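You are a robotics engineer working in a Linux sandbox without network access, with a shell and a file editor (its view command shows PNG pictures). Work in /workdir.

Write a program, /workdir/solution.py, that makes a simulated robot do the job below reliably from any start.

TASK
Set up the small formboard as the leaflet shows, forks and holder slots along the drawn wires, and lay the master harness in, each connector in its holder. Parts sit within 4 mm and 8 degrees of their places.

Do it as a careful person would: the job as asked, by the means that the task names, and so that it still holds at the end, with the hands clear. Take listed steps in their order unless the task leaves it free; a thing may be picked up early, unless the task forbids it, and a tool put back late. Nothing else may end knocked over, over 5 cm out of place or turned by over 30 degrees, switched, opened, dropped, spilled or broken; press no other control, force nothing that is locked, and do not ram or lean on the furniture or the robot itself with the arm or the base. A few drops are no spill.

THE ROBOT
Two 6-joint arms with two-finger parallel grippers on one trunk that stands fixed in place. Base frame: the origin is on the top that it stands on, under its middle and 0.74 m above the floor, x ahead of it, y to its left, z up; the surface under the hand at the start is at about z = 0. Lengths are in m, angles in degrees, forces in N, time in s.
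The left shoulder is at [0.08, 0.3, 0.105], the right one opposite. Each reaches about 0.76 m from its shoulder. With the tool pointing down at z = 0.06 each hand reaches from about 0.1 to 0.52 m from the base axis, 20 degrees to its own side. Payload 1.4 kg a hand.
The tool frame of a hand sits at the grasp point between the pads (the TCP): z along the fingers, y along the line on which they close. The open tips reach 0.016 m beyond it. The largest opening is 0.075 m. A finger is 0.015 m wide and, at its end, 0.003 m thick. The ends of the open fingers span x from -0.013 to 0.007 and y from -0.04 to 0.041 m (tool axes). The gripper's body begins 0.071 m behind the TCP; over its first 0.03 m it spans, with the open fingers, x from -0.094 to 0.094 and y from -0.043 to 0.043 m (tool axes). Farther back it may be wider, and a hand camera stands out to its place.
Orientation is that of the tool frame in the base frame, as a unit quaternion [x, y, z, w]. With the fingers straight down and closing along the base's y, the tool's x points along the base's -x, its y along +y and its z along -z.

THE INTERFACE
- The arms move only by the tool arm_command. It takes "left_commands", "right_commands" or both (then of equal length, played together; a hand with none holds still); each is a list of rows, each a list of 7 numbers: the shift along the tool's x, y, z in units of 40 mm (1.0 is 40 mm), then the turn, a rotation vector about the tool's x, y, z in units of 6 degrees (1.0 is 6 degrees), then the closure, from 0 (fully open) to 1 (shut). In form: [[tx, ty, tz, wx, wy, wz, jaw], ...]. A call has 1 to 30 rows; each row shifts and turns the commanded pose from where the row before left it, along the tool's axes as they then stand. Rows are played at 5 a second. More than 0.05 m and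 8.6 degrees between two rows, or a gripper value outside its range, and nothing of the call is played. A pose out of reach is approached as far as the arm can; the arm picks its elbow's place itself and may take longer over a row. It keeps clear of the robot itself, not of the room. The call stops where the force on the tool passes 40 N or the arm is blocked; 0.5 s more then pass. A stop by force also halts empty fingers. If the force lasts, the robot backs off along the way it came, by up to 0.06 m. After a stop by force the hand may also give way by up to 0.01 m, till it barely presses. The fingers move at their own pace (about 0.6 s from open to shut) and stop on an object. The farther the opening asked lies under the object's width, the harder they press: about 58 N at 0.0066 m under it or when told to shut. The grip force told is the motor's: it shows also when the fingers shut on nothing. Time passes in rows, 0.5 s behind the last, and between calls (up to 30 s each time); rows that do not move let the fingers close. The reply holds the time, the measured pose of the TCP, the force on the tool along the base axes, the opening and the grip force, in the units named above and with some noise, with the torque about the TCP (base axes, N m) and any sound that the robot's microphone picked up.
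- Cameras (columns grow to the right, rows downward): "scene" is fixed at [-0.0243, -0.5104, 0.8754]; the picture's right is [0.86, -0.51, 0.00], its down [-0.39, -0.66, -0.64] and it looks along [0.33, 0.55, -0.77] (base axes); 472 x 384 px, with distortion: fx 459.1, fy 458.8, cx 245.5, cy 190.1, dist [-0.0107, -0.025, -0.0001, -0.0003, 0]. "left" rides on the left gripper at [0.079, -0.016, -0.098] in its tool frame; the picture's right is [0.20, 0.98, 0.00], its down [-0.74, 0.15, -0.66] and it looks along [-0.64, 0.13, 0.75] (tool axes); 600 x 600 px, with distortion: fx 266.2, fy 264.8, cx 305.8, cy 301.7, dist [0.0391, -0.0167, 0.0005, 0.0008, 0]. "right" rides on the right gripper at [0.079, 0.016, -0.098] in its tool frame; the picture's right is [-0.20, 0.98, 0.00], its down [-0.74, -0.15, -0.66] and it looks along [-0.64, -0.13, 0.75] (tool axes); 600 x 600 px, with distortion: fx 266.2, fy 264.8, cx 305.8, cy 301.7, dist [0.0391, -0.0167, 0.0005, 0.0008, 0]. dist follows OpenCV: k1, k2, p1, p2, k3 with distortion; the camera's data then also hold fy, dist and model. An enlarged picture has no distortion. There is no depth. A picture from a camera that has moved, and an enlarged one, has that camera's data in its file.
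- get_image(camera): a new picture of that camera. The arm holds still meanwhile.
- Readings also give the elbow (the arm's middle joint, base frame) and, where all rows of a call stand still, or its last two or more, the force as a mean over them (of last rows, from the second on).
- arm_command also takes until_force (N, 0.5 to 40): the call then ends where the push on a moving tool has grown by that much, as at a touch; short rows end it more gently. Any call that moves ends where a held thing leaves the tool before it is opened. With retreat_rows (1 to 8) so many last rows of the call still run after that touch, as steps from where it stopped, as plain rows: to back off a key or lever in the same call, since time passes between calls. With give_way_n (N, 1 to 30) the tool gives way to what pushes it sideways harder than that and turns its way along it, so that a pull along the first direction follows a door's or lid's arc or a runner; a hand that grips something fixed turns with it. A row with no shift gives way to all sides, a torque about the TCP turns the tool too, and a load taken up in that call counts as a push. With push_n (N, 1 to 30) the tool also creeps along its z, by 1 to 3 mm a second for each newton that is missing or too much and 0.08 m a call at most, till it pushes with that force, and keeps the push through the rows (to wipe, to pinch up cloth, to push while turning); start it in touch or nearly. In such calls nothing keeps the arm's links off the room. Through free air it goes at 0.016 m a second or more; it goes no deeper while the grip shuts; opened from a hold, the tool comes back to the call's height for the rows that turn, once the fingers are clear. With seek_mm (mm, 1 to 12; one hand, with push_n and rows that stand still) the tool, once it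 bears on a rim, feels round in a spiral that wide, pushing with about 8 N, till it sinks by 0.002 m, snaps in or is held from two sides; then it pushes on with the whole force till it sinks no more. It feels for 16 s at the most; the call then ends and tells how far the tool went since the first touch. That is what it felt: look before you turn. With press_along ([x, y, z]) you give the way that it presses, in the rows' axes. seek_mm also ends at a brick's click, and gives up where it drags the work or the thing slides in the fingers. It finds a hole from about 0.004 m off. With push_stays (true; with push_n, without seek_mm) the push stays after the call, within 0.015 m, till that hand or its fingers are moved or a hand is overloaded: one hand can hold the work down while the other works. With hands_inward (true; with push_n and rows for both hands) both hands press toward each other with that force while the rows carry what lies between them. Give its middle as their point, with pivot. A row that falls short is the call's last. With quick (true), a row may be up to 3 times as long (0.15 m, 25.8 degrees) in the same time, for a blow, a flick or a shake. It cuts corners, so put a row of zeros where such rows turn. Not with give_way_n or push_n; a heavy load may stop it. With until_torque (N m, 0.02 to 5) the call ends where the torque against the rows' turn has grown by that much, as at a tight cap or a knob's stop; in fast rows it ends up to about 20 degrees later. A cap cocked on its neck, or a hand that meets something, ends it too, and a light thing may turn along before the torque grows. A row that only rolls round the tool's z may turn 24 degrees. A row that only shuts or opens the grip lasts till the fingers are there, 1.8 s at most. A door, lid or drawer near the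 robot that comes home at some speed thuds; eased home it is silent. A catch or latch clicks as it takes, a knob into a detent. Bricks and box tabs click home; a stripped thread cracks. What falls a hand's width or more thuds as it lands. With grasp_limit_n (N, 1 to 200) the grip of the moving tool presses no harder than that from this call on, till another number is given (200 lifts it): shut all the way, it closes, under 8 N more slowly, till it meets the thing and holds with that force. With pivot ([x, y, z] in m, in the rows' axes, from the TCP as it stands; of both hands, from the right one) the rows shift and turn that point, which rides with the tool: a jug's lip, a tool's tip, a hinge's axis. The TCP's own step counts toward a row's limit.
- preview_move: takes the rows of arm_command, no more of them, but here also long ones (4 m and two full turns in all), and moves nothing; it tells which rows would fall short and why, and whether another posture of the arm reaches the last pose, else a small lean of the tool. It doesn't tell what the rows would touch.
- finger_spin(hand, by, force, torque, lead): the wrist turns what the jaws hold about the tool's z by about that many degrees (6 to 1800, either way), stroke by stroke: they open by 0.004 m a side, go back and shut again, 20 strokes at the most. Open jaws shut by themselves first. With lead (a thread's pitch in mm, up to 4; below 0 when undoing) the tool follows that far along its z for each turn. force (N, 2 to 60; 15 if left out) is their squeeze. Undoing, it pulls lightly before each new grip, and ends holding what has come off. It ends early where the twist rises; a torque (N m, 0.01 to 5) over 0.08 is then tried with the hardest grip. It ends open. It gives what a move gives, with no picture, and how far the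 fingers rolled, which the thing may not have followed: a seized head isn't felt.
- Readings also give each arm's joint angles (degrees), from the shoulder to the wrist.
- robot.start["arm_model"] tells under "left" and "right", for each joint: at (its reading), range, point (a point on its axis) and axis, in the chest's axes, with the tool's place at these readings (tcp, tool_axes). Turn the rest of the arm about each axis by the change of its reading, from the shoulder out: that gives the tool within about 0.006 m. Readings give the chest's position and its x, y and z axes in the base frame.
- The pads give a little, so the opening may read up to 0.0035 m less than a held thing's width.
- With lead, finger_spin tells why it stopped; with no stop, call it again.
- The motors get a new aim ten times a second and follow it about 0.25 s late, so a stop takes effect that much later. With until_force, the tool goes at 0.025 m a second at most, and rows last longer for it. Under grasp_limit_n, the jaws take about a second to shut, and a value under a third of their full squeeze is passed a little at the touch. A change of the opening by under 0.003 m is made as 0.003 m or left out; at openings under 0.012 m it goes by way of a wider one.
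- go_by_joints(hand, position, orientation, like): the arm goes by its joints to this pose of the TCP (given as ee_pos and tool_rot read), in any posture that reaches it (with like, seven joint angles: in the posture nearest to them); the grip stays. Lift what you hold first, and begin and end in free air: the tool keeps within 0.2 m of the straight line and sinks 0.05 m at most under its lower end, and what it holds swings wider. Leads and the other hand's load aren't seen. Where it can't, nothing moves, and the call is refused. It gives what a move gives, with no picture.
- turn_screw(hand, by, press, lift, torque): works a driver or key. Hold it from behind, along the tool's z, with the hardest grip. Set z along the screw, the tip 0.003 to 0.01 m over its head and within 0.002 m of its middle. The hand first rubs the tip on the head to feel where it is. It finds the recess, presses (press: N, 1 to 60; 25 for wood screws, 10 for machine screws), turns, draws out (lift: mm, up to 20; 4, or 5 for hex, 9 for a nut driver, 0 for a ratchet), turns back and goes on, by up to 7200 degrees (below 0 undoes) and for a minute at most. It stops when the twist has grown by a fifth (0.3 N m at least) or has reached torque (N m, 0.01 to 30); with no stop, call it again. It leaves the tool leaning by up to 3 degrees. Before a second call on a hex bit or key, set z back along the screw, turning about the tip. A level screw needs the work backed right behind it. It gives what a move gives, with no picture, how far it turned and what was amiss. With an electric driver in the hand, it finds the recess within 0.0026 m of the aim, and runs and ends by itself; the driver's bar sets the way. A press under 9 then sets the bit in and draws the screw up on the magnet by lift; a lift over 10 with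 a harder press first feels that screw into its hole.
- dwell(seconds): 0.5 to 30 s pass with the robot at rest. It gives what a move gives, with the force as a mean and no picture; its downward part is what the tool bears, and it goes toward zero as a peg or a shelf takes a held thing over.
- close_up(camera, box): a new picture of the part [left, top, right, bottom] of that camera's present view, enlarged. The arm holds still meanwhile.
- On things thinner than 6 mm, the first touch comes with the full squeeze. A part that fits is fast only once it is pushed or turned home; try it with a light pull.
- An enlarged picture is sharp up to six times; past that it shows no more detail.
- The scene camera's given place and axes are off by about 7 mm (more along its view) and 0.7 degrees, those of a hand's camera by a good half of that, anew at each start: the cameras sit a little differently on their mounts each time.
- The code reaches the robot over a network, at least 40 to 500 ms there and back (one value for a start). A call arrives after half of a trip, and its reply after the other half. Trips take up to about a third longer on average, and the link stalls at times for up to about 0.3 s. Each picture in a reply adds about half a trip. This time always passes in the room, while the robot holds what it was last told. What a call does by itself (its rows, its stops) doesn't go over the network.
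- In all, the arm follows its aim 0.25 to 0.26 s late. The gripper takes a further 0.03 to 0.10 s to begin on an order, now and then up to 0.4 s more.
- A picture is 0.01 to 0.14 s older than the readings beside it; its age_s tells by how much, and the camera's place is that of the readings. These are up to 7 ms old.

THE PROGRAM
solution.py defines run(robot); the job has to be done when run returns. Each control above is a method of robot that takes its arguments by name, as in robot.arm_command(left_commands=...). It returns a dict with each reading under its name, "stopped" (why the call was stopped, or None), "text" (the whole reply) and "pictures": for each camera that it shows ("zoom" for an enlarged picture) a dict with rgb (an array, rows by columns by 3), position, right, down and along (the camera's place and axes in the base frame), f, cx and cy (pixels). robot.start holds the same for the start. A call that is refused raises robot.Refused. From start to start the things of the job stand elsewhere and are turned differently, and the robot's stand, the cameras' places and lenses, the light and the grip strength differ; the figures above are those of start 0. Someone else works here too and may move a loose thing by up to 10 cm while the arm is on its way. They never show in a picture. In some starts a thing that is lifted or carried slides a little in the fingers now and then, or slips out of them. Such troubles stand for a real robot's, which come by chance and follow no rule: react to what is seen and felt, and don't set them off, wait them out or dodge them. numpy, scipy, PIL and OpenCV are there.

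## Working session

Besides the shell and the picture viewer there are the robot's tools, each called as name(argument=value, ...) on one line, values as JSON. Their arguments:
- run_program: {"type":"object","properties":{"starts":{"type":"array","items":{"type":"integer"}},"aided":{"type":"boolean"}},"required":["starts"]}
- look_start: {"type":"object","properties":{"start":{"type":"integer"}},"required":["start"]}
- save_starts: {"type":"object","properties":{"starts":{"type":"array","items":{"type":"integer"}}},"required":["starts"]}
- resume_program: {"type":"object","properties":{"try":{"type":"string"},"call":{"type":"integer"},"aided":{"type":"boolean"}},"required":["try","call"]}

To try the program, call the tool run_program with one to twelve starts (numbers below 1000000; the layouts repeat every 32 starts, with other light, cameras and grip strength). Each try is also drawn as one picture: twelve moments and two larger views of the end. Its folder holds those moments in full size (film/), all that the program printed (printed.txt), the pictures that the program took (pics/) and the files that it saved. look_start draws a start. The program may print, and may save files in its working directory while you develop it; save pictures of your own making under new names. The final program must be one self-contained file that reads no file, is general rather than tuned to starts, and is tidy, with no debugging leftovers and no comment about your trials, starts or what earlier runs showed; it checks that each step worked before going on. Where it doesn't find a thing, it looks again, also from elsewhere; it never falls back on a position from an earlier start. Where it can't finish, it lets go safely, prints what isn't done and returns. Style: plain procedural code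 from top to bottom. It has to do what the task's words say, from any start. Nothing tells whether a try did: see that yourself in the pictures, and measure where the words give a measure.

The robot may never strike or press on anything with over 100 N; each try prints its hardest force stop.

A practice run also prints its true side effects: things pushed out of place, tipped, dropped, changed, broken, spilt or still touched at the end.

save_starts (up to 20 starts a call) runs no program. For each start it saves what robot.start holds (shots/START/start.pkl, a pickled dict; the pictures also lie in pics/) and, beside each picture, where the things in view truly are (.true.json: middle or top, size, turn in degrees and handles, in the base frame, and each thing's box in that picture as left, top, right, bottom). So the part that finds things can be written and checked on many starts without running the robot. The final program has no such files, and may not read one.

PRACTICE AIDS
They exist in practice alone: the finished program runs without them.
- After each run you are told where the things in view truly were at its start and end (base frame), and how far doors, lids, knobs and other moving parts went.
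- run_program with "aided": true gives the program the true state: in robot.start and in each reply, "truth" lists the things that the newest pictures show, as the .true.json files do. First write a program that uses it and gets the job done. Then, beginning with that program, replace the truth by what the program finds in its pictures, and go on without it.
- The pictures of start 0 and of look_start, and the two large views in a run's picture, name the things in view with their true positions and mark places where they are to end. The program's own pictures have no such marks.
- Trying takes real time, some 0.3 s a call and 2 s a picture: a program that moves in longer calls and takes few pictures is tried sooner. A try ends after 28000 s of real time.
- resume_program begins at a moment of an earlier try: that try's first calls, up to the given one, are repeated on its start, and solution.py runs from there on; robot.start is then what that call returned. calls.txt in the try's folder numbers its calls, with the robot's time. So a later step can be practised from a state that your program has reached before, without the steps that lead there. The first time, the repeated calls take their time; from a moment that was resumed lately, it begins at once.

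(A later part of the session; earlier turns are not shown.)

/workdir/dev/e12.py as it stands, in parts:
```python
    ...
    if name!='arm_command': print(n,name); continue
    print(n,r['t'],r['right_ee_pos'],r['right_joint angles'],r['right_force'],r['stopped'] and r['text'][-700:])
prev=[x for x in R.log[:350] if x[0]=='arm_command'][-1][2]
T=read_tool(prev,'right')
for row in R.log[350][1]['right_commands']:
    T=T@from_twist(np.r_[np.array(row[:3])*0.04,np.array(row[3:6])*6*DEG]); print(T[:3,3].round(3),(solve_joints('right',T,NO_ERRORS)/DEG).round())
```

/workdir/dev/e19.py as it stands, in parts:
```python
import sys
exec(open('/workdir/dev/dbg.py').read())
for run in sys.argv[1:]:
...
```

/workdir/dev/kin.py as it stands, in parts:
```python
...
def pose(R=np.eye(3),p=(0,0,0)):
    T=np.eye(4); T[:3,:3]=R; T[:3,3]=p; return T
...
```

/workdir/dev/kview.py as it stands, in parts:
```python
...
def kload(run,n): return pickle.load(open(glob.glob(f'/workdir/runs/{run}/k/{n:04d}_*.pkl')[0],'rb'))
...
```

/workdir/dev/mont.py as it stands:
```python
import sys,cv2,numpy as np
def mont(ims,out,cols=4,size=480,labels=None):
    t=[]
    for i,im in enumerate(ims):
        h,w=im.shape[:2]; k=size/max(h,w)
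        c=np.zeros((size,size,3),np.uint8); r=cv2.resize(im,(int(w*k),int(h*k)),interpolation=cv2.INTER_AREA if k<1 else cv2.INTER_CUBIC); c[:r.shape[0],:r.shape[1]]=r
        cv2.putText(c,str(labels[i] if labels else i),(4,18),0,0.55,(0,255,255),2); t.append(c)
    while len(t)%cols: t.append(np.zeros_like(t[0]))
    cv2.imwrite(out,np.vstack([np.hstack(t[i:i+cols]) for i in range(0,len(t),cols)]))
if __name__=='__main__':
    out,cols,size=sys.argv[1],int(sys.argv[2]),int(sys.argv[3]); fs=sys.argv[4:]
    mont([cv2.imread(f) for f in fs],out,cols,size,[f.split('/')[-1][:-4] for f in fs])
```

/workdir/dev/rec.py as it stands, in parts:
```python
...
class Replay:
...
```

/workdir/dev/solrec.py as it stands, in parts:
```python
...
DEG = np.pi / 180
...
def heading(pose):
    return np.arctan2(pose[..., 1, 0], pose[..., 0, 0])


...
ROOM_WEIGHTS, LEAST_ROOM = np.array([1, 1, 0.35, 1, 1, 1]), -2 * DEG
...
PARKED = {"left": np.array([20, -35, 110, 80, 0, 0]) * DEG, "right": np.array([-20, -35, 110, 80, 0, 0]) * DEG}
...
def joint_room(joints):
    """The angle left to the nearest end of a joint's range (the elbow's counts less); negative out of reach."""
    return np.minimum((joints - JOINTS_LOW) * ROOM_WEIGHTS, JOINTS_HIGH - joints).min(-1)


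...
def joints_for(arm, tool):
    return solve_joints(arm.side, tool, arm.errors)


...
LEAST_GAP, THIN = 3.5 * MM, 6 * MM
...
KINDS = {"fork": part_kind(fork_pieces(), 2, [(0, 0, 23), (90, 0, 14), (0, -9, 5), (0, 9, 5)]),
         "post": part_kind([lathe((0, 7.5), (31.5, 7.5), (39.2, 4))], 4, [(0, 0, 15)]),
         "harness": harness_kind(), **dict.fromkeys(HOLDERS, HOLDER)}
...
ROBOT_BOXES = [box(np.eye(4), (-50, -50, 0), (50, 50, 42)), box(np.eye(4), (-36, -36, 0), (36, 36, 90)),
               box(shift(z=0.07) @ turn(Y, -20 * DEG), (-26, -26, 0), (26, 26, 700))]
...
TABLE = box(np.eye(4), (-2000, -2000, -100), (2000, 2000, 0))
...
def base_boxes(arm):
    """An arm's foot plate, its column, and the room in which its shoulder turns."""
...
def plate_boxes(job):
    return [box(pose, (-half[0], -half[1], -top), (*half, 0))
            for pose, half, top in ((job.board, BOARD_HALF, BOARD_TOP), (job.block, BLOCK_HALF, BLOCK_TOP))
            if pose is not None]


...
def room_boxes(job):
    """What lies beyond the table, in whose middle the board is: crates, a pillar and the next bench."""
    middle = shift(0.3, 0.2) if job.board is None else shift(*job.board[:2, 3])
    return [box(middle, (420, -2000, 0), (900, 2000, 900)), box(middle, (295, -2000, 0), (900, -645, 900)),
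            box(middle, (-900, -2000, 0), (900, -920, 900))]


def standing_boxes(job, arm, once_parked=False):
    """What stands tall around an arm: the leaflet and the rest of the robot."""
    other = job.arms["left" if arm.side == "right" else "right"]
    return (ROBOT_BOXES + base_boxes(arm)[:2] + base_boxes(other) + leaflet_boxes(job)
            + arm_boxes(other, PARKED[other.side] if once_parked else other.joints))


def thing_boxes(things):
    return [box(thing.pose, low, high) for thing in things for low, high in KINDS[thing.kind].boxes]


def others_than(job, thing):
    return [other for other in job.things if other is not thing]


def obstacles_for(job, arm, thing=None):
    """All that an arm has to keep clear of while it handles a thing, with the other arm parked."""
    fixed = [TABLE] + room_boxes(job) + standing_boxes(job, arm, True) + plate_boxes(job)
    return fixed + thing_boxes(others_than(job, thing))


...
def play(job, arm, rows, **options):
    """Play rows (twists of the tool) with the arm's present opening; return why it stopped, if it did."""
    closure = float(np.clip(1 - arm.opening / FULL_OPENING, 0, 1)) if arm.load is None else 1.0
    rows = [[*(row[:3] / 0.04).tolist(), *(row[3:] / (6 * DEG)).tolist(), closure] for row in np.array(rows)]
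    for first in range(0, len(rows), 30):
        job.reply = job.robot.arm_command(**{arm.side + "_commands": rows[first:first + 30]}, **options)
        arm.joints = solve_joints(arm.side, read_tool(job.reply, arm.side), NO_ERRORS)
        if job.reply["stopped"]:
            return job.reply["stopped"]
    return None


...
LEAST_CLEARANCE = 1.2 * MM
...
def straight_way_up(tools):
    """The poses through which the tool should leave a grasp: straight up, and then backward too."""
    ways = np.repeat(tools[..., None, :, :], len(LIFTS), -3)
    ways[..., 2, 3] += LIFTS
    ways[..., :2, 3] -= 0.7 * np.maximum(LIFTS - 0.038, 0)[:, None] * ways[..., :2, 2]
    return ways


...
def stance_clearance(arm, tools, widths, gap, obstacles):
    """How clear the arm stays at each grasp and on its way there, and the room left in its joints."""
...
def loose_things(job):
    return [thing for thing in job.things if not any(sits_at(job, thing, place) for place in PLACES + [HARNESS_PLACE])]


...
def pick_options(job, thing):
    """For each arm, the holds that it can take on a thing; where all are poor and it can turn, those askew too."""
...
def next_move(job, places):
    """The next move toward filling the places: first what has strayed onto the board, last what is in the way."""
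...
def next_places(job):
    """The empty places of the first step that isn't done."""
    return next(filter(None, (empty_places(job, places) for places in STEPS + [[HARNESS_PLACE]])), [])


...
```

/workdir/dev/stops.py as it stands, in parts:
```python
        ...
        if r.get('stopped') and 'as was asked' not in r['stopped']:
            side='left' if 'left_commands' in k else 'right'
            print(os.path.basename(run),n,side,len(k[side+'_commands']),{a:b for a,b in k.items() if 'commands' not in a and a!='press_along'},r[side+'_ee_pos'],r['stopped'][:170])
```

```bash
cd /workdir/dev; cat rec.py | head -80; cat > e23.py <<'EOF'
exec(open('/workdir/dev/dbg.py').read())
R=Replay('/workdir/runs/024_start113')
for n in range(651,662):
    name,kw,rep=R.log[n-1][:3]
    if name=='arm_command':
        rows=np.array(kw.get('right_commands',kw.get('left_commands')))
        print(n,name,len(rows),rows[:,:6].sum(0).round(2),rows[-1,6].round(2),np.round(rep['right_ee_pos'],4),rep['right_force'],rep['right_width'],rep['stopped'])
        print('    ',rep['text'][-200:].replace('\n',' | ') if 'text' in rep else list(rep))
    print('   ',[ (t['name'],t['centre'],t.get('tilt'),t['yaw']) for t in rep.get('truth',[]) if t['centre'][0]>0.55])
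EOF
python3 e23.py
```

```text
# ---- dev only: recording and replay
import pickle, os, time, sys, json, glob, traceback
class Recorder:
    def __init__(self, robot):
        self.robot=robot; self.start=robot.start; self.Refused=robot.Refused; self.n=0; self.truth=robot.start.get('truth')
        self.alltruth=list(self.truth or []); self.f=open('rec.pkl','wb'); pickle.dump(dict(robot.start),self.f); self.t=0; self.cpu=time.process_time()
    def __getattr__(self,name):
        def call(**k):
            self.n+=1
            try: r=getattr(self.robot,name)(**k)
            except self.Refused as e:
                pickle.dump((name,k,str(e)),self.f); self.f.flush(); raise
            light=dict(r); self.t=r.get('t',self.t)
            if r.get('truth') is not None: self.truth=r['truth']; self.alltruth+=r['truth']
            light['pictures']={c:{**p,'rgb':None} for c,p in r.get('pictures',{}).items()}
            pickle.dump((name,k,light),self.f); self.f.flush()
            return r
        return call
class EndOfLog(BaseException): pass
class Replay:
    class Refused(Exception): pass
    def __init__(self,folder,strict=False,stop=None):
        self.folder=folder; self.log=[]; self.n=0; self.t=0; self.strict=strict; self.stop=stop; self.drift=False
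        with open(folder+'/rec.pkl','rb') as f:
            self.start=pickle.load(f)
            while True:
                try: self.log.append(pickle.load(f))
                except Exception: break
        self.truth=self.start.get('truth')
    def reply(self,n):
        r=self.log[n-1][2]
        if isinstance(r,str): raise self.Refused(r)
        r=dict(r); r['pictures']={c:{**p,'rgb':cv2.imread(f'{self.folder}/pics/{n:03d}_{c}.png')[...,::-1].copy()} for c,p in r['pictures'].items()}
        return r
    def __getattr__(self,name):
        def call(**k):
            if self.n>=len(self.log) or self.n==self.stop: raise EndOfLog()
            self.n+=1; nm,kk,r=self.log[self.n-1]
            if nm!=name or set(kk)!=set(k): print('replay diverged at',self.n,nm,name); raise EndOfLog()
            if kk!=k and not self.drift: self.drift=True; print('replay: arguments differ from call',self.n)
            r=self.reply(self.n); self.t=r.get('t',self.t)
            if r.get('truth') is not None: self.truth=r['truth']
            return r
        return call
def save_job(job,name):
    robot=job.robot; job.robot=None; pickle.dump(job,open(name,'wb')); job.robot=robot
def say(job,*a):
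    print(f'[{job.robot.n} {job.robot.t:.0f}s]',*a,flush=True)
def mmdeg(T):
    t=to_twist(T); return np.r_[t[:3]*1000,t[3:]/DEG].round(1).tolist()
def note(job,*a):
    """to log.txt only"""
    line=' '.join(map(str,(f'[{getattr(job.robot,"n",0)} {getattr(job.robot,"t",0):.0f}s]',)+a))
    if isinstance(job.robot,Recorder): open('log.txt','a').write(line+'\n')
    else: print(line)
def keep(job,name,**k):
    """save light data of one vision step for offline work"""
    if isinstance(job.robot,Recorder):
        robot,pics=job.robot,job.pictures; job.robot=None; job.pictures=[]
        os.makedirs('k',exist_ok=True); pickle.dump(Record(job=job,**k),open(f'k/{robot.n:04d}_{name}.pkl','wb')); job.robot,job.pictures=robot,pics
def describe(job,m):
    T=m.thing.pose@m.grasp; S=stop_poses(job,[m.stop])[0]; U=S@m.grasp
    tl=lambda T:round(np.degrees(np.arccos(np.clip(-T[2,2],-1,1)))*(-1 if T[2,0]>0 else 1))
    return f"{m.thing.kind} {np.round(m.thing.pose[:3,3],3)} t{np.degrees(np.arccos(m.thing.pose[2,2].clip(-1,1))):.0f} {m.arm.side[0]} w{m.width*1000:.0f} tool {tl(T)}>{tl(U)} -> {m.stop.plate} {np.round(m.stop.pose[:2,3]*1000).astype(int)} {heading(m.stop.pose)/DEG:.0f} c{m.cost:.1f}"
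def state(job,arm,goal):
    d=tool_of(arm)[:3,3]-goal[:3,3]; r=job.reply
    extra=[l for l in r['text'].splitlines() if not l.startswith(('t:','left_','right_','chest','left joints allow','right joints allow','stops so far'))]
    return f"off {np.round(d*1000,1)} ang {pose_gap(tool_of(arm),goal)[1]/DEG:.1f} F {r[arm.side+'_force']} w {r[arm.side+'_width']} {extra or ''}"
651 arm_command 10 [ 4.57  2.72 -3.15 -0.94 -4.05 -3.29] 0.35 [ 0.1977 -0.3525  0.2101] [-0.2, 0.2, 0.2] 0.0307 None
     elbow: [-0.0642, -0.2531, 0.3209] | left joints allow a turn about the tool's z of: [140.0, -140.0] | chest position: [-0.0, -0.0003, 0.105] | chest axes: [[1.0, 0.0, 0.0], [0.0, 1.0, 0.0], [0.0, 0.0, 1.0]]
    [('connector holder', [0.578, -0.137, 0.02], 0, -62.0)]
652 arm_command 16 [-7.24  4.94  7.37 -4.11 -1.43 -7.01] 0.0 [ 0.5675 -0.1463  0.0954] [-1.2, 0.0, 0.3] 0.075 None
     _elbow: [0.2362, -0.252, 0.3131] | right joints allow a turn about the tool's z of: [130.0, -110.0] | chest position: [-0.0, -0.0003, 0.105] | chest axes: [[1.0, 0.0, 0.0], [0.0, 1.0, 0.0], [0.0, 0.0, 1.0]]
    [('connector holder', [0.578, -0.137, 0.02], 0, -62.0)]
    [('connector holder', [0.578, -0.137, 0.02], 0, -62.0)]
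654 arm_command 3 [0. 0. 0. 0. 0. 0.] 0.29 [ 0.5691 -0.1458  0.0956] [-0.5, 0.2, 0.3] 0.0529 None
     t_elbow: [0.238, -0.2519, 0.312] | right joints allow a turn about the tool's z of: [130.0, -110.0] | chest position: [-0.0, -0.0003, 0.105] | chest axes: [[1.0, 0.0, 0.0], [0.0, 1.0, 0.0], [0.0, 0.0, 1.0]]
    [('connector holder', [0.578, -0.137, 0.02], 0, -62.0)]
655 arm_command 7 [ 0.42 -0.08  1.25  0.11  0.03  0.05] 0.29 [ 0.5814 -0.141   0.0448] [-0.4, -0.8, 0.5] 0.0529 None
     _elbow: [0.2508, -0.247, 0.3001] | right joints allow a turn about the tool's z of: [130.0, -110.0] | chest position: [-0.0, -0.0003, 0.105] | chest axes: [[1.0, 0.0, 0.0], [0.0, 1.0, 0.0], [0.0, 0.0, 1.0]]
    [('connector holder', [0.614, -0.184, 0.019], 90, -98.0)]
656 arm_command 3 [-0.02 -0.03  0.02 -0.    0.06  0.02] 0.29 [ 0.5834 -0.1408  0.0439] [1.2, -0.5, 0.5] 0.0529 None
     _elbow: [0.255, -0.2461, 0.2961] | right joints allow a turn about the tool's z of: [130.0, -110.0] | chest position: [-0.0, -0.0003, 0.105] | chest axes: [[1.0, 0.0, 0.0], [0.0, 1.0, 0.0], [0.0, 0.0, 1.0]]
    [('connector holder', [0.614, -0.184, 0.019], 90, -98.0)]
657 arm_command 3 [ 0.01 -0.01 -0.03 -0.   -0.04  0.01] 0.29 [ 0.583  -0.1421  0.0431] [0.3, 0.2, 0.2] 0.0529 None
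     _elbow: [0.255, -0.2461, 0.2961] | right joints allow a turn about the tool's z of: [130.0, -110.0] | chest position: [-0.0, -0.0003, 0.105] | chest axes: [[1.0, 0.0, 0.0], [0.0, 1.0, 0.0], [0.0, 0.0, 1.0]]
    [('connector holder', [0.614, -0.184, 0.019], 90, -98.0)]
658 arm_command 3 [-0.02  0.01 -0.03 -0.02 -0.07 -0.01] 0.29 [ 0.5827 -0.142   0.0438] [4.7, 0.8, 0.3] 0.0529 None
     _elbow: [0.2529, -0.247, 0.2981] | right joints allow a turn about the tool's z of: [130.0, -110.0] | chest position: [-0.0, -0.0003, 0.105] | chest axes: [[1.0, 0.0, 0.0], [0.0, 1.0, 0.0], [0.0, 0.0, 1.0]]
    [('connector holder', [0.614, -0.184, 0.019], 90, -98.0)]
    [('connector holder', [0.614, -0.184, 0.019], 90, -98.0)]
660 arm_command 6 [-0.4   0.02 -1.27 -0.    0.   -0.  ] 0.29 [ 0.5702 -0.149   0.0942] [0.1, 0.3, 0.3] 0.0529 None
     _elbow: [0.2379, -0.2518, 0.312] | right joints allow a turn about the tool's z of: [130.0, -110.0] | chest position: [-0.0, -0.0003, 0.105] | chest axes: [[1.0, 0.0, 0.0], [0.0, 1.0, 0.0], [0.0, 0.0, 1.0]]
    [('connector holder', [0.614, -0.184, 0.019], 90, -98.0)]
661 arm_command 9 [-0.93  0.02  0.1  -0.22  0.07  5.71] 0.29 [ 0.601  -0.1407  0.1139] [1.7, -0.1, 1.7] 0.0529 None
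     _elbow: [0.2801, -0.2542, 0.2712] | right joints allow a turn about the tool's z of: [90.0, -140.0] | chest position: [-0.0, -0.0003, 0.105] | chest axes: [[1.0, 0.0, 0.0], [0.0, 1.0, 0.0], [0.0, 0.0, 1.0]]
    [('connector holder', [0.614, -0.184, 0.019], 90, -98.0)]
```

```bash
cd /workdir/dev; cat src/05_parts.py src/06_clear.py; cat why.py
```

```text
# ---------------------------------------------------------------- the parts and the harness

def peg_piece():
    levels = [(0, 4.75), (2.1 - PEG_LENGTH, 4.75), (-PEG_LENGTH, 3)]
    return loft(*[(z, -half, half, -half, half) for z, half in levels])


def fork_pieces():
    prong = loft((13.3, -7, 7, 6.5, 11.5), (34.8, -7, 7, 6.5, 11.5), (40.1, -7, 7, 10, 11.5))
    return [bevelled(7, 11.5, 13.3)] + mirrored(prong)


def holder_pieces():
    walls = [(10, 4), (20, 4), (25, 1.5)]
    return ([bevelled(18.5, 16.5, 10), loft(*[(z, -18.5, wall - 18.5, -16.5, 16.5) for z, wall in walls])]
            + mirrored(loft(*[(z, -14.5, 14.5, 16.5 - wall, 16.5) for z, wall in walls]))
            + mirrored(loft(*[(z, 18.5 - wall, 18.5, 7.5, 16.5) for z, wall in walls])))


def resting_turns(spins):
    """Ways that a part may rest: upright, leaning or lying (by tilt, bearing and spin), or upside down."""
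    tilt, bearing, spin = grid(np.array([22, 45, 67, 90]), np.arange(0, 360, 15), np.array(spins)) * DEG
    yaws = turn(Z, np.arange(0, 180, 10 if len(spins) > 1 else 180) * DEG)
    return np.concatenate([yaws, turn(Z, bearing) @ turn(Y, tilt) @ turn(Z, spin), yaws @ turn(X, np.pi)])


def grasp_pose(spin, tilt, along, aside, height):
    """The tool in the axes of a thing, with the middle of its pads at this place on the thing's faces."""
    return turn(Z, spin) @ shift(along, aside, height) @ turn(Y, np.pi - tilt) @ shift(z=-8 * MM)


def face_grasps(shape, spin, aside, width, is_round):
    """Grasps on two opposite faces of a part, each with a cost by how well the pads bear and the camera sees."""
    tilt, along, height = grid(np.r_[-145, -120:121:10, 145] * DEG, np.arange(-12, 13, 3) * MM,
                               np.arange(9 * MM, shape.points[:, 2].max(), (7 if is_round else 3) * MM))
    poses = grasp_pose(spin, tilt, along, aside, height)
    pad_x, pad_z = grid(np.arange(-6, 6.1, 1.5) * MM, np.arange(-9, 15.1, 1.5) * MM)
    pad, inward = carry(poses, np.column_stack([pad_x, 0 * pad_x, pad_z])), (width / 2 - 0.5 * MM) * poses[0, :3, 1]
    bearing = np.all([height_over(pad + side * inward, shape.planes[:len(shape.body)]) < 0 for side in (-1, 1)], 0)
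    area = bearing.sum(1) * (6.0 if is_round else 2.25)
    off_axis = np.abs(np.sum(pad @ turn(Z, spin)[:3, 0] * bearing, 1)) / np.maximum(bearing.sum(1), 1)
    costs = 90 / np.maximum(area, 1) + off_axis / (8 * MM) + np.abs(along) / (30 * MM) + 0.4 * (tilt / (50 * DEG)) ** 2
    costs += (tilt < -5 * DEG) * (1.5 if is_round else 0.7) + 3 * (width < THIN)
    keep = (area > 60) & (off_axis < 9 * MM) & (np.abs(along) < (4 + np.abs(tilt) / DEG / 6) * MM)
    if width < THIN:
        fingers = both_fingers(width + 2 * LEAST_GAP)
        keep[keep] = (height_over(carry(poses[keep], fingers[:, :3]), shape.planes) - fingers[:, 3]).min(1) > 2 * MM
    return [(turned @ pose, width, cost) for turned in turn(Z, np.arange(0, 360, 15 if is_round else 180) * DEG)
            for pose, cost in zip(poses[keep], costs[keep])]


def grasp_table(grasps):
    poses, widths, costs = (np.array(column) for column in zip(*grasps))
    return Record(poses=poses, widths=widths, costs=costs)


def askew_grasps(grasps, corners):
    """Grasps that meet the faces at an angle, for a part that can't be reached squarely."""
    return grasp_table([(turned @ pose, 2 * np.abs(corners @ (turned @ pose)[:3, 1]).max(), cost + 4 + abs(skew) / 15)
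                        for skew in (-30, -15, 15, 30) for turned in [turn(Z, skew * DEG)]
                        for pose, width, cost in grasps if width > THIN and cost < 2.2])


def part_kind(body, symmetry, faces, blob=None):
    """A part has its origin at its shoulder, z up its body, its peg below, and x along the wire.

    It is grasped on pairs of faces: (their heading, how far their middle lies aside, their distance).
    """
    corners = np.vstack(body) / MM
    low, high = corners.min(0), corners.max(0)
    steps = [np.linspace(a + 3, b - 3, int((b - a) / 7) + 1) for a, b in zip(low, high)]
    balls = [(*point, 3.5) for point in grid(*steps).T] + [(0, 0, -4, 5.5), (0, 0, -9, 5.5)]
    shape, is_round = solid(body, [peg_piece()]), symmetry == 4
    grasps = [grasp for spin, aside, width in faces
              for grasp in face_grasps(shape, spin * DEG, aside * MM, width * MM, is_round)]
    return Record(shape=shape, symmetry=symmetry, boxes=[(low, high), ((-5, -5, -PEG_LENGTH), (5, 5, 0))],
                  balls=np.array(balls) * MM, middle=np.array([0, 0, high[2] / 2 * MM]), blob=blob or body,
                  turns=resting_turns([0] if is_round else range(0, 180, 30)), grasps=grasp_table(grasps),
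                  askew=None if is_round else askew_grasps(grasps, corners * MM))


# The harness has the axes of the board, with its origin on the middle line of its trunk.
TRUNK_RADIUS, BRANCH_RADIUS, SLEEVE_RADIUS, CONNECTOR_HALF = 4.5, 3.5, 6.5, np.array([13.0, 11.0, 9.0])
TUBES = [(-140, 0, 140, 0, TRUNK_RADIUS), (-70, 0, -70, 60, BRANCH_RADIUS), (60, 0, 60, 58, BRANCH_RADIUS),
         (72, 70, 135, 70, BRANCH_RADIUS), (0, 0, 0, -58, BRANCH_RADIUS), (-12, -70, -85, -70, BRANCH_RADIUS),
         (60, 59, 71, 70, BRANCH_RADIUS), (0, -59, -11, -70, BRANCH_RADIUS)]
SLEEVES = [(x - 10, 0, x + 10, 0, SLEEVE_RADIUS) for x in (-70, 0, 60)]
HARNESS_ON_TABLE, HARNESS_ON_BOARD = 9 * MM, 19 * MM


def tube_piece(x0, y0, x1, y1, radius):
    along = shift(x0 * MM, y0 * MM) @ turn(Z, np.arctan2(y1 - y0, x1 - x0)) @ turn(Y, 90 * DEG)
    return carry(along, lathe((0, radius), (np.hypot(x1 - x0, y1 - y0), radius)))


def harness_grasps(boxes):
    """Grasps across the tubes near the middle of the harness, where the fingers clear the rest of it."""
    grasps = []
    for index, (x0, y0, x1, y1, radius) in enumerate(TUBES[:6]):
        spin, tilt, along, height = grid(np.array([0, np.pi]), np.arange(-20, 41, 10) * DEG,
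                                         np.arange(8, np.hypot(x1 - x0, y1 - y0) - 7, 4) * MM, np.array([2, 4]) * MM)
        tube = shift(x0 * MM, y0 * MM) @ turn(Z, np.arctan2(y1 - y0, x1 - x0))
        tools = tube @ shift(along) @ grasp_pose(spin, tilt, 0, 0, height)
        fingers = np.vstack([both_fingers(2 * (radius + gap) * MM) for gap in (0, 4, 8)])
        rest = [box(np.eye(4), *corners) for corners in boxes[:index] + boxes[index + 1:]]
        clearance = np.concatenate([box_clearance(carry(part, fingers[:, :3]), fingers[:, 3], rest)
                                    for part in np.array_split(tools, 8)])
        lever = length(tools[:, :2, 3])
        costs = lever / 0.025 + height / (8 * MM) + (tilt / (45 * DEG)) ** 2 + 3 * MM / clearance.clip(MM)
        keep = (clearance > 2 * MM) & (lever < 0.1)
        grasps += [(tool, 2 * radius * MM, cost) for tool, cost in zip(tools[keep], costs[keep])]
    return grasp_table(grasps)


def harness_kind():
    boxes = [((min(x0, x1) - r * (y0 != y1), min(y0, y1) - r * (x0 != x1), -r),
              (max(x0, x1) + r * (y0 != y1), max(y0, y1) + r * (x0 != x1), r)) for x0, y0, x1, y1, r in TUBES + SLEEVES]
    balls = [(*point, 0, r + 1) for x0, y0, x1, y1, r in TUBES for point in points_along((x0, y0), (x1, y1), 12)]
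    connectors = []
    for _, x, y, angle in STEPS[3]:
        half = CONNECTOR_HALF[[1, 0, 2]] if angle % 180 else CONNECTOR_HALF
        boxes.append(((x, y, 0) - half, (x, y, 0) + half))
        balls += [(x + dx, y + dy, 0, 10) for dx in (-5, 5) for dy in (-5, 5)]
        connectors.append(loft(*[(z, x - half[0], x + half[0], y - half[1], y + half[1]) for z in (-half[2], half[2])]))
    shape = solid([tube_piece(*tube) for tube in TUBES + SLEEVES], connectors, 3 * MM)
    return Record(shape=shape, symmetry=1, boxes=boxes, balls=np.array(balls) * MM, middle=np.zeros(3),
                  grasps=harness_grasps(boxes), askew=None)


HOLDER = part_kind(holder_pieces(), 1, [(0, 0, 33), (90, 0, 37), (0, -14.5, 4), (0, 14.5, 4)],
                   [loft(*[(z, -18.5, 18.5, -16.5, 16.5) for z in (0, 25)])])
KINDS = {"fork": part_kind(fork_pieces(), 2, [(0, 0, 23), (90, 0, 14), (0, -9, 5), (0, 9, 5)]),
         "post": part_kind([lathe((0, 7.5), (31.5, 7.5), (39.2, 4))], 4, [(0, 0, 15)]),
         "harness": harness_kind(), **dict.fromkeys(HOLDERS, HOLDER)}


def name_of(kind):
    return kind + " holder" if kind in HOLDERS else kind


# ---------------------------------------------------------------- keeping clear

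ROBOT_BOXES = [box(np.eye(4), (-50, -50, 0), (50, 50, 42)), box(np.eye(4), (-36, -36, 0), (36, 36, 90)),
               box(shift(z=0.07) @ turn(Y, -20 * DEG), (-26, -26, 0), (26, 26, 700))]
GUARDED = [box(base, (-x, -y, -150), (x, y, top - 105))
           for base in ARM_BASE.values() for x, y, top in ((28, 104, 41), (22, 40, 143))]
TABLE = box(np.eye(4), (-2000, -2000, -100), (2000, 2000, 0))
PALM_BALLS = np.array([ball for y in (-34, -11, 11, 34) for ball in ball_row((-86, y, -77), (-2, y, -77), 15, 17)]
                      + ball_row((-44, 0, -105), (-44, 0, -175), 35, 20) + [(-84, 0, -100, 24)]
                      + ball_row((-10, 0, -122), (65, 0, -117), 14, 12)) * MM
LINK_BALLS = [np.array(rows) * MM for rows in (
    ball_row((0, 0, 110), (0, 0, 264), 48, 40),
    ball_row((-30, 0, 50), (0, 0, 252), 46, 40),
    ball_row((0, 0, 0), (0, 0, 74), 42, 40) + ball_row((-30, 0, 35), (-70, 0, 72), 46, 30))]
OWN_BOXES = [[box(np.eye(4), (-34, -40, -33), (34, 40, 90)), box(np.eye(4), (-42, -42, 90), (42, 42, 264))],
             [box(np.eye(4), (-55, -36, 0), (30, 36, 215))]]


def hand_balls(arm, tools, opening, load=None):
    """The balls of a hand and its load at each pose of the tool: their centres, their radii and which are fingers."""
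    cube = np.array(list(itertools.product((-6, 6), (-6, 6), (-20, -7)))) * MM
    camera = np.column_stack([carry(arm.mount, cube), np.full(8, 6.5 * MM)])
    balls = np.vstack([FINGER_BALLS, FINGER_BALLS * [1, -1, 1, 1], PALM_BALLS, camera]
                      + ([] if load is None else [load]))
    spreading = np.pad(np.repeat([0.5, -0.5], len(FINGER_BALLS)), (0, len(balls) - 2 * len(FINGER_BALLS)))
    apart = tools[:, :3, 1] * np.reshape(opening, (-1, 1))
    return carry(tools, balls[:, :3]) + spreading[:, None] * apart[:, None], balls[:, 3], spreading != 0


def guard_clearance(arm, joints, opening):
    """For each posture, how far the hand stays outside the zone that the robot itself keeps it out of."""
    centres, radii, is_finger = hand_balls(arm, tool_pose(arm.side, joints, NO_ERRORS), opening)
    return box_clearance(centres, radii + np.where(is_finger, 19, 13) * MM, GUARDED)


def arm_clearance(arm, joints, obstacles, opening, load=None):
    """For each posture, how far the arm and what it carries (balls) stay from the boxes and from itself."""
    links = link_poses(arm.side, joints, arm.errors)
    centres, radii, is_finger = hand_balls(arm, links[3], opening, load)
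    clearance = box_clearance(centres, radii, obstacles)
    limbs = np.concatenate([carry(link, balls[:, :3]) for link, balls in zip(links, LINK_BALLS)], -2)
    others = [obstacle for obstacle in obstacles if getattr(obstacle, "side", None) != arm.side]
    clearance = np.minimum(clearance, box_clearance(limbs, np.vstack(LINK_BALLS)[:, 3], others))
    outer = ~is_finger | (np.arange(len(radii)) % 8 == 0)
    for link, boxes in zip(links, OWN_BOXES):
        clearance = np.minimum(clearance, box_clearance(carry(inverse(link), centres[:, outer]), radii[outer], boxes))
    return clearance


def base_boxes(arm):
    """An arm's foot plate, its column, and the room in which its shoulder turns."""
    base = ARM_BASE[arm.side] @ shift(*arm.errors[BASE_TWIST][:2], -0.105)
    boxes = [box(base, (-39, -103, 0), (39, 103, 6)), box(base, (-36, -36, 0), (36, 36, 72)),
             box(base, (-46, -50, 72), (56, 50, 145))]
    for obstacle in boxes:
        obstacle.side = arm.side
    return boxes


def arm_boxes(arm, joints):
    upper, fore, wrist, tool = link_poses(arm.side, joints, arm.errors)
    return [box(upper, (-55, -55, 0), (55, 55, 315)), box(fore, (-85, -50, -40), (50, 50, 300)),
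            box(wrist, (-115, -50, -40), (50, 50, 120)), box(tool, (-105, -75, -170), (15, 75, 25)),
            box(tool, (0, -40, -140), (110, 40, -85))]


def plate_boxes(job):
    return [box(pose, (-half[0], -half[1], -top), (*half, 0))
            for pose, half, top in ((job.board, BOARD_HALF, BOARD_TOP), (job.block, BLOCK_HALF, BLOCK_TOP))
            if pose is not None]


def leaflet_boxes(job):
    """The leaflet and its stand; as long as it isn't found, all the room where it may be."""
    if job.leaflet is None:
        return [box(shift(0.48) @ turn(Y, 90 * DEG - LEAFLET_SLOPE), (0, -300, 0), (200, 600, 310))]
    half = LEAFLET_WIDTH / 2 + 3
    return [box(job.leaflet @ turn(X, LEAFLET_SLOPE), (-half, 0, -25), (half, LEAFLET_HEIGHT + 8, 3)),
            box(job.leaflet, (-half, 0, 0), (half, LEAFLET_DEPTH + 3, 7)),
            box(job.leaflet, (-half + 20, 120, 0), (half - 20, LEAFLET_DEPTH + 3, 220))]


def room_boxes(job):
    """What lies beyond the table, in whose middle the board is: crates, a pillar and the next bench."""
    middle = shift(0.3, 0.2) if job.board is None else shift(*job.board[:2, 3])
    return [box(middle, (420, -2000, 0), (900, 2000, 900)), box(middle, (295, -2000, 0), (900, -645, 900)),
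            box(middle, (-900, -2000, 0), (900, -920, 900))]


def standing_boxes(job, arm, once_parked=False):
    """What stands tall around an arm: the leaflet and the rest of the robot."""
    other = job.arms["left" if arm.side == "right" else "right"]
    return (ROBOT_BOXES + base_boxes(arm)[:2] + base_boxes(other) + leaflet_boxes(job)
            + arm_boxes(other, PARKED[other.side] if once_parked else other.joints))


def thing_boxes(things):
    return [box(thing.pose, low, high) for thing in things for low, high in KINDS[thing.kind].boxes]


def others_than(job, thing):
    return [other for other in job.things if other is not thing]


def obstacles_for(job, arm, thing=None):
    """All that an arm has to keep clear of while it handles a thing, with the other arm parked."""
    fixed = [TABLE] + room_boxes(job) + standing_boxes(job, arm, True) + plate_boxes(job)
    return fixed + thing_boxes(others_than(job, thing))


def airspace_for(job, arm):
    """Obstacles for travel: the hand also keeps above anything that could stand on the table."""
    floor = box(np.eye(4), (-2000, -2000, -100), (2000, 2000, 64 if arm.calibrated else 82))
    tall = [thing for thing in job.things if thing.pose[2, 3] > 0.018]
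    return [floor] + room_boxes(job) + standing_boxes(job, arm) + thing_boxes(tall)
import sys; args=sys.argv[1:]
exec(open('/workdir/dev/dbg.py').read())
run=args[0]; job=load_job(f'/workdir/runs/{run}/job.pkl'); job.robot=Record(n=0,t=0); job.pictures=[]
for arm in job.arms.values(): arm.joints=PARKED[arm.side]
print('block',job.block[:3,3].round(3),(heading(job.block)/DEG).round(),'board',job.board[:3,3].round(3),'leaflet',job.leaflet[:3,3].round(3),(heading(job.leaflet)/DEG).round())
for i in range(40):
    places=next_places(job)
    if not places: break
    m=next_move(job,places)
    if m is None: break
    print(describe(job,m)); m.thing.pose=stop_poses(job,[m.stop])[0]; m.thing.moves+=1
pickle.dump(job,open(f'/tmp/stuck_{run}.pkl','wb'))
for th in loose_things(job):
    op=pick_options(job,th); print(th.kind,th.pose[:3,3].round(3),(heading(th.pose)/DEG).round(),'tilt',np.degrees(np.arccos(th.pose[2,2].clip(-1,1))).round(),th.moves,[(a.side,len(h.costs),h.costs.min(initial=np.inf).round(1)) for a,h in op])
    if not np.isfinite(least_cost(op)):
        for arm in job.arms.values():
            G=KINDS[th.kind].grasps; T=th.pose@G.poses; ok=(T[:,2,2]<-0.3)&(abs(T[:,2,1])<0.85); room=joint_room(joints_for(arm,straight_way_up(T)))[:,:2].min(1); room0=joint_room(joints_for(arm,T))
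            print('   ',arm.side,'likely',ok.sum(),'reach',(ok&(room0>LEAST_ROOM)).sum(),'way',(ok&(room>LEAST_ROOM)).sum(),'best room',(room[ok].max()/DEG).round(1),(room0[ok].max()/DEG).round(1))
            ok&=room>LEAST_ROOM
            if ok.any():
                for nm,obs in (('self',[]),('table',[TABLE]),('room',ROOM),('robot',ROBOT_BOXES),('base',base_boxes(arm)),('standing',standing_boxes(job,arm,True)),('plates',plate_boxes(job)),('things',thing_boxes(others_than(job,th))),('all',obstacles_for(job,arm,th))):
                    c,_=stance_clearance(arm,T[ok],G.widths[ok],LEAST_GAP,obs); print('       ',nm,(c>LEAST_CLEARANCE).sum(),(c.max()*1000).round(1))
```

```bash
cd /workdir/dev; cat > e24.py <<'EOF'
exec(open('/workdir/dev/kview.py').read().split("if __name__")[0])
job=kload('024_start113',750).job; job.robot=Record(n=0,t=0); job.pictures=[]
for arm in job.arms.values(): arm.joints=PARKED[arm.side]
print('block',job.block[:3,3].round(3),(heading(job.block)/DEG).round(),'board',job.board[:3,3].round(3),'leaflet',job.leaflet[:3,3].round(3),(heading(job.leaflet)/DEG).round())
for th in loose_things(job):
    op=pick_options(job,th); print(th.kind,th.pose.round(3),th.moves,[(a.side,len(h.costs),h.costs.min(initial=np.inf).round(1)) for a,h in op])
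    if th.kind=='red':
        for arm in job.arms.values():
            G=KINDS[th.kind].grasps; T=th.pose@G.poses; ok=(T[:,2,2]<-0.3)&(abs(T[:,2,1])<0.85); room=joint_room(joints_for(arm,straight_way_up(T)))[:,:2].min(1); room0=joint_room(joints_for(arm,T))
            print('   ',arm.side,'likely',ok.sum(),'reach',(ok&(room0>LEAST_ROOM)).sum(),'way',(ok&(room>LEAST_ROOM)).sum(),'best room',(room[ok].max()/DEG).round(1),(room0[ok].max()/DEG).round(1))
            ok&=room>LEAST_ROOM
            if ok.any():
                for nm,obs in (('self',[]),('table',[TABLE]),('room',room_boxes(job)),('robot',ROBOT_BOXES),('base',base_boxes(arm)),('standing',standing_boxes(job,arm,True)),('plates',plate_boxes(job)),('things',thing_boxes(others_than(job,th))),('all',obstacles_for(job,arm,th))):
                    c,_=stance_clearance(arm,T[ok],G.widths[ok],LEAST_GAP,obs); print('       ',nm,(c>LEAST_CLEARANCE).sum(),(c.max()*1000).round(1))
        print(next_move(job,next_places(job)))
EOF
python3 e24.py
```

```text
block [ 0.365 -0.129  0.021] 1.0 board [0.339 0.206 0.026] leaflet [0.539 0.179 0.   ] -83.0
harness [[ 0.979  0.206  0.     0.28 ]
 [-0.206  0.979  0.     0.575]
 [ 0.     0.     1.     0.009]
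 [ 0.     0.     0.     1.   ]] 0 [('left', 566, np.float64(2.3)), ('right', 0, np.float64(inf))]
red [[ 0.001 -0.994  0.108  0.632]
 [-0.004  0.108  0.994 -0.177]
 [-1.    -0.001 -0.004  0.019]
 [ 0.     0.     0.     1.   ]] 0 [('left', 0, np.float64(inf)), ('right', 0, np.float64(inf))]
    left likely 948 reach 0 way 0 best room -4.9 -4.9
    right likely 948 reach 0 way 0 best room -4.9 -4.9
None
```

```bash
cd /workdir; grep -H -B3 "LOST" runs/0{1[3-9],2}*/log.txt | grep -v "harness" | grep -E "LOST|above |blocked" | cut -c6-170 | head -80; cat dev/feas.py
```

```text
013_start16/log.txt-[295 638s]   above off [ 0.2  0.1 -0. ] ang 0.5 F [0.6, 0.0, -1.1] w 0.039  False
013_start16/log.txt:[295 638s]   LOST fork [ 0.077 -0.157  0.006]
013_start16/log.txt-[308 671s]   above off [-0.4  0.5 -0.2] ang 0.2 F [0.5, 1.5, 0.2] w 0.0295  False
013_start16/log.txt:[308 671s]   LOST fork [ 0.075 -0.157  0.006]
013_start16/log.txt-[323 707s]   above off [-0.3  0.4  1.2] ang 0.4 F [1.0, -1.6, -0.7] w 0.0387  False
013_start16/log.txt:[323 707s]   LOST fork [ 0.076 -0.157  0.006]
013_start16/log.txt-[336 740s]   above off [-0.  -0.   0.7] ang 0.5 F [0.0, 1.4, 0.4] w 0.0305  False
013_start16/log.txt:[336 740s]   LOST fork [ 0.077 -0.157  0.006]
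013_start16/log.txt-[350 774s]   above off [0.1 0.  0.5] ang 0.2 F [-0.6, 0.2, 0.5] w 0.0387  False
013_start16/log.txt:[350 774s]   LOST fork [ 0.076 -0.157  0.006]
013_start16/log.txt-[424 921s]   above off [-0.5  0.1 -0.6] ang 0.4 F [1.2, -0.8, 0.2] w 0.0213  0.2
013_start16/log.txt:[428 928s]   LOST fork [ 0.356 -0.085  0.012]
013_start16/log.txt-[441 957s]   above off [ 0.3 -0.8 -0.7] ang 0.3 F [-0.8, 0.6, -0.3] w 0.0118  False
013_start16/log.txt:[441 957s]   LOST fork [ 0.352 -0.085  0.007]
013_start16/log.txt:[471 1021s]   LOST fork [ 0.342 -0.403  0.007]
013_start16/log.txt:[509 1106s]   LOST fork [ 0.228 -0.125  0.021]
013_start16/log.txt-[552 1181s]   above off [ 0.7 -0.3  0.5] ang 0.4 F [0.6, 0.2, -0.6] w 0.0312  False
013_start16/log.txt:[552 1181s]   LOST post [ 0.152 -0.301  0.014]
013_start16/log.txt:[594 1278s]   LOST post [ 0.451 -0.185  0.021]
013_start17/log.txt-[313 743s]   above off [ 0.3 -0.6  0.6] ang 0.2 F [-0.6, 0.7, 0.1] w 0.0391  2.5
013_start17/log.txt-[317 748s]   blocked off [-0.6  0.8 19.1] ang 0.2 F [0.0, -1.0, -0.4] w 0.0391 ["left hand out of reach, approached as far as the arm can: row 1 
013_start17/log.txt:[317 748s]   LOST fork [ 0.048 -0.166  0.014]
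013_start17/log.txt-[334 793s]   above off [0.3 0.3 2.3] ang 0.3 F [0.6, -0.3, 0.7] w 0.0391  1.6
013_start17/log.txt-[338 798s]   blocked off [ 0.1  0.3 23.5] ang 0.3 F [-0.4, -0.4, -0.1] w 0.0391 ["left hand out of reach, approached as far as the arm can: row 1
013_start17/log.txt:[338 798s]   LOST fork [ 0.048 -0.167  0.014]
013_start17/log.txt-[352 834s]   above off [ 0.9 -0.3 -0.7] ang 0.3 F [-0.1, 0.5, -0.2] w 0.0391  2.2
013_start17/log.txt-[356 840s]   blocked off [-2.1  1.3  5.8] ang 0.3 F [0.0, 1.4, -0.5] w 0.0391 ["left hand out of reach, approached as far as the arm can: row 2 (
013_start17/log.txt:[356 840s]   LOST fork [ 0.048 -0.166  0.014]
013_start17/log.txt-[372 884s]   above off [1.  0.7 0.7] ang 0.2 F [0.1, 0.3, -0.7] w 0.0391  0.3
013_start17/log.txt-[376 889s]   blocked off [-0.5  0.2  6.5] ang 0.4 F [0.0, 0.2, 0.5] w 0.0391 ["left hand out of reach, approached as far as the arm can: row 1 (r
013_start17/log.txt:[376 889s]   LOST fork [ 0.048 -0.166  0.014]
013_start17/log.txt-[391 927s]   above off [ 0.2 -0.  -0.2] ang 0.1 F [1.1, -2.2, 1.1] w 0.0391  1.4
013_start17/log.txt-[395 934s]   blocked off [0.4 1.  3.9] ang 0.2 F [0.3, 0.0, -0.2] w 0.0391 
013_start17/log.txt:[395 934s]   LOST fork [ 0.048 -0.167  0.014]
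013_start17/log.txt-[409 971s]   blocked above off [-0.5  0.1 12.2] ang 0.5 F [-0.4, 0.4, 0.9] w 0.0391 ["right hand out of reach, approached as far as the arm can: 
013_start17/log.txt:[409 971s]   LOST fork [ 0.052 -0.165  0.014]
013_start17/log.txt-[422 1005s]   blocked above off [-0.1  1.8  8.7] ang 0.2 F [0.4, -0.4, 1.1] w 0.0391 ["left hand out of reach, approached as far as the arm can: 
013_start17/log.txt:[422 1005s]   LOST fork [ 0.048 -0.166  0.014]
013_start17/log.txt-[437 1043s]   above off [-0.5 -1.   0.1] ang 0.4 F [-0.8, 1.3, -0.6] w 0.0391  2.2
013_start17/log.txt-[441 1049s]   blocked off [0.4 0.1 5.9] ang 0.3 F [0.1, 1.2, 0.5] w 0.0391 ["left hand out of reach, approached as far as the arm can: row 1 (row
013_start17/log.txt:[441 1049s]   LOST fork [ 0.049 -0.166  0.014]
013_start17/log.txt-[458 1095s]   blocked above off [ 0.1 -1.7  9.3] ang 0.4 F [0.0, 1.0, 0.7] w 0.0391 ["left hand out of reach, approached as far as the arm can: r
013_start17/log.txt:[458 1095s]   LOST fork [ 0.048 -0.166  0.014]
013_start17/log.txt-[475 1139s]   above off [0.4 0.7 0.6] ang 0.2 F [0.6, -1.4, 0.6] w 0.0391  0.9
013_start17/log.txt-[479 1144s]   blocked off [-0.3  0.6  7. ] ang 0.1 F [0.0, 0.2, 1.0] w 0.0391 ["left hand out of reach, approached as far as the arm can: row 1 (
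013_start17/log.txt:[479 1144s]   LOST fork [ 0.048 -0.166  0.014]
013_start17/log.txt-[494 1191s]   blocked above off [-0.2  0.4  7.2] ang 0.3 F [0.7, -0.9, 0.6] w 0.0391 ["left hand out of reach, approached as far as the arm can: 
013_start17/log.txt:[494 1191s]   LOST fork [ 0.048 -0.166  0.014]
013_start17/log.txt-[509 1238s]   above off [ 0.9 -0.3  0. ] ang 0.5 F [1.2, 0.6, -1.2] w 0.0391  2.2
013_start17/log.txt-[513 1245s]   blocked off [-0.5  0.6  5.1] ang 0.4 F [0.2, 0.6, 0.7] w 0.0391 
013_start17/log.txt:[513 1245s]   LOST fork [ 0.048 -0.166  0.014]
013_start17/log.txt-[526 1278s]   above off [0.2 0.2 0.1] ang 0.3 F [0.8, -1.5, -0.1] w 0.0391  0.8
013_start17/log.txt-[530 1283s]   blocked off [-0.  -0.1 18.6] ang 0.3 F [0.4, 0.1, 0.5] w 0.0391 ["right hand out of reach, approached as far as the arm can: row 1 
013_start17/log.txt:[530 1283s]   LOST fork [ 0.052 -0.165  0.014]
013_start17/log.txt-[544 1318s]   blocked above off [-0.1  1.4 10.3] ang 0.3 F [-0.2, -0.1, 0.2] w 0.0391 ["left hand out of reach, approached as far as the arm can:
013_start17/log.txt:[544 1318s]   LOST fork [ 0.048 -0.166  0.014]
013_start17/log.txt-[558 1358s]   blocked above off [-2.3 -0.3  5.2] ang 0.4 F [0.4, 0.3, 1.0] w 0.0391 ["left hand out of reach, approached as far as the arm can: r
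013_start17/log.txt:[558 1358s]   LOST fork [ 0.048 -0.166  0.014]
013_start17/log.txt-[571 1394s]   blocked above off [-0.4 -1.1 12.2] ang 0.5 F [0.6, 0.2, -0.2] w 0.0391 ["right hand out of reach, approached as far as the arm can:
013_start17/log.txt:[571 1394s]   LOST fork [ 0.051 -0.167  0.014]
013_start17/log.txt-[583 1431s]   above off [ 0.7 -1.4  0. ] ang 0.1 F [-0.1, 1.6, -0.4] w 0.0391  1.5
013_start17/log.txt-[587 1438s]   blocked off [-1.2  0.6  3.8] ang 0.2 F [1.2, -4.5, 0.6] w 0.0391 
013_start17/log.txt:[587 1438s]   LOST fork [ 0.048 -0.166  0.014]
013_start17/log.txt-[601 1474s]   blocked above off [-2.2 -0.3 18.7] ang 0.4 F [-0.6, 0.0, 0.6] w 0.0391 ["right hand out of reach, approached as far as the arm can:
013_start17/log.txt:[601 1474s]   LOST fork [ 0.052 -0.163  0.014]
013_start17/log.txt-[615 1508s]   above off [0.9 0.2 2.8] ang 0.4 F [0.3, 0.8, 1.1] w 0.0391  0.9
013_start17/log.txt-[619 1513s]   blocked off [ 0.6  0.2 24.4] ang 0.5 F [0.0, 0.5, 0.5] w 0.0391 ["left hand out of reach, approached as far as the arm can: row 1 (
013_start17/log.txt:[619 1513s]   LOST fork [ 0.048 -0.166  0.014]
013_start17/log.txt-[633 1547s]   above off [ 0.1  0.5 -0.6] ang 0.2 F [0.7, -1.5, -0.7] w 0.0391  0.5
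013_start17/log.txt-[637 1553s]   blocked off [-0.3 -0.   5.7] ang 0.2 F [-0.1, 0.0, -0.4] w 0.0391 ["left hand out of reach, approached as far as the arm can: row 1
013_start17/log.txt:[637 1553s]   LOST fork [ 0.048 -0.166  0.014]
013_start17/log.txt-[653 1594s]   above off [1.1 0.1 1.2] ang 0.3 F [-0.5, 1.1, 0.4] w 0.0391  0.3
013_start17/log.txt-[657 1599s]   blocked off [ 0.7  0.4 17.5] ang 0.2 F [1.8, -0.4, -0.5] w 0.0391 ["left hand out of reach, approached as far as the arm can: row 1
013_start17/log.txt:[657 1599s]   LOST fork [ 0.048 -0.166  0.014]
013_start17/log.txt:[725 1747s]   LOST red [ 0.595 -0.127  0.014]
013_start18/log.txt:[370 878s]   LOST fork [ 0.152 -0.069  0.007]
013_start19/log.txt:[230 538s]   LOST fork [0.329 0.156 0.1  ]
013_start19/log.txt:[329 724s]   LOST fork [0.23  0.594 0.012]
013_start19/log.txt:[433 908s]   LOST fork [ 0.318 -0.251  0.111]
013_start19/log.txt-[457 956s]   above off [0.5 1.2 0.5] ang 0.1 F [-0.5, 0.7, -1.0] w 0.034  False
"""feas.py N : jitter the hard parts of all layouts, random yaw; how often is there no (good) hold, without neighbours"""
import sys; args=sys.argv[1:]
exec(open('/workdir/dev/dbg.py').read())
print({k:(len(v.grasps.costs),v.askew and len(v.askew.costs)) for k,v in KINDS.items() if k in('fork','red','post')})
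jobs={}
for f in sorted(glob.glob('/workdir/runs/01[3-9]_*/job.pkl')):
    s=int(f.split('start')[1].split('/')[0])%32; j=load_job(f); j.pictures=[]; j.sightings=[]; jobs[s]=j
rng=np.random.default_rng(int(args[1]) if len(args)>1 else 0); out=[]
hard=[]
for s,j in jobs.items():
    for th in j.things:
        if th.kind=='harness': continue
        p=th.pose[:3,3]
        if th.pose[2,2]>0.99 and p[2]<0.016 and (p[0]>0.57 or min(length(p[:2]-[0.06,y]) for y in(-0.3,0.3))<0.14 or length(p[:2])<0.11 or (p[0]>0.455 and p[1]>j.leaflet[1,3]-0.26)): hard.append((s,p))
print(len(jobs),'layouts',len(hard),'hard spots')
for i in range(int(args[0])):
    s,p=hard[i%len(hard)]; job=jobs[s]; kind=rng.choice(['fork','post','red'],p=[.5,1/7,5/14])
    for arm in job.arms.values(): arm.joints=PARKED[arm.side]; arm.setbacks=[]
    for _ in range(50):
        pose=shift(*(p+np.r_[rng.uniform(-.015,.015,2),0]))@turn(Z,rng.uniform(0,2*np.pi)); th=Record(kind=str(kind),pose=pose,moves=0); job.things=[th]
        if has_room(th.kind,pose[None],floor_obstacles(job,th),0.004)[0]: break
    op=pick_options(job,th); plain=least_cost(op[:2]); best=least_cost(op); out.append((s,*pose[:2,3],plain,best))
    if best>8: print(s,kind,pose[:2,3].round(3),round(heading(pose)/DEG),'leaflet',job.leaflet[:2,3].round(3),'plain',round(plain,1),'best',round(best,1),flush=True)
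out=np.array(out); n=len(out)/len(hard)*len(jobs)
print('per layout: plain none',np.isinf(out[:,3]).sum()/n,'plain>8',(out[:,3]>8).sum()/n,'| none',np.isinf(out[:,4]).sum()/n,'>8',(out[:,4]>8).sum()/n,'>12',(out[:,4]>12).sum()/n)
```

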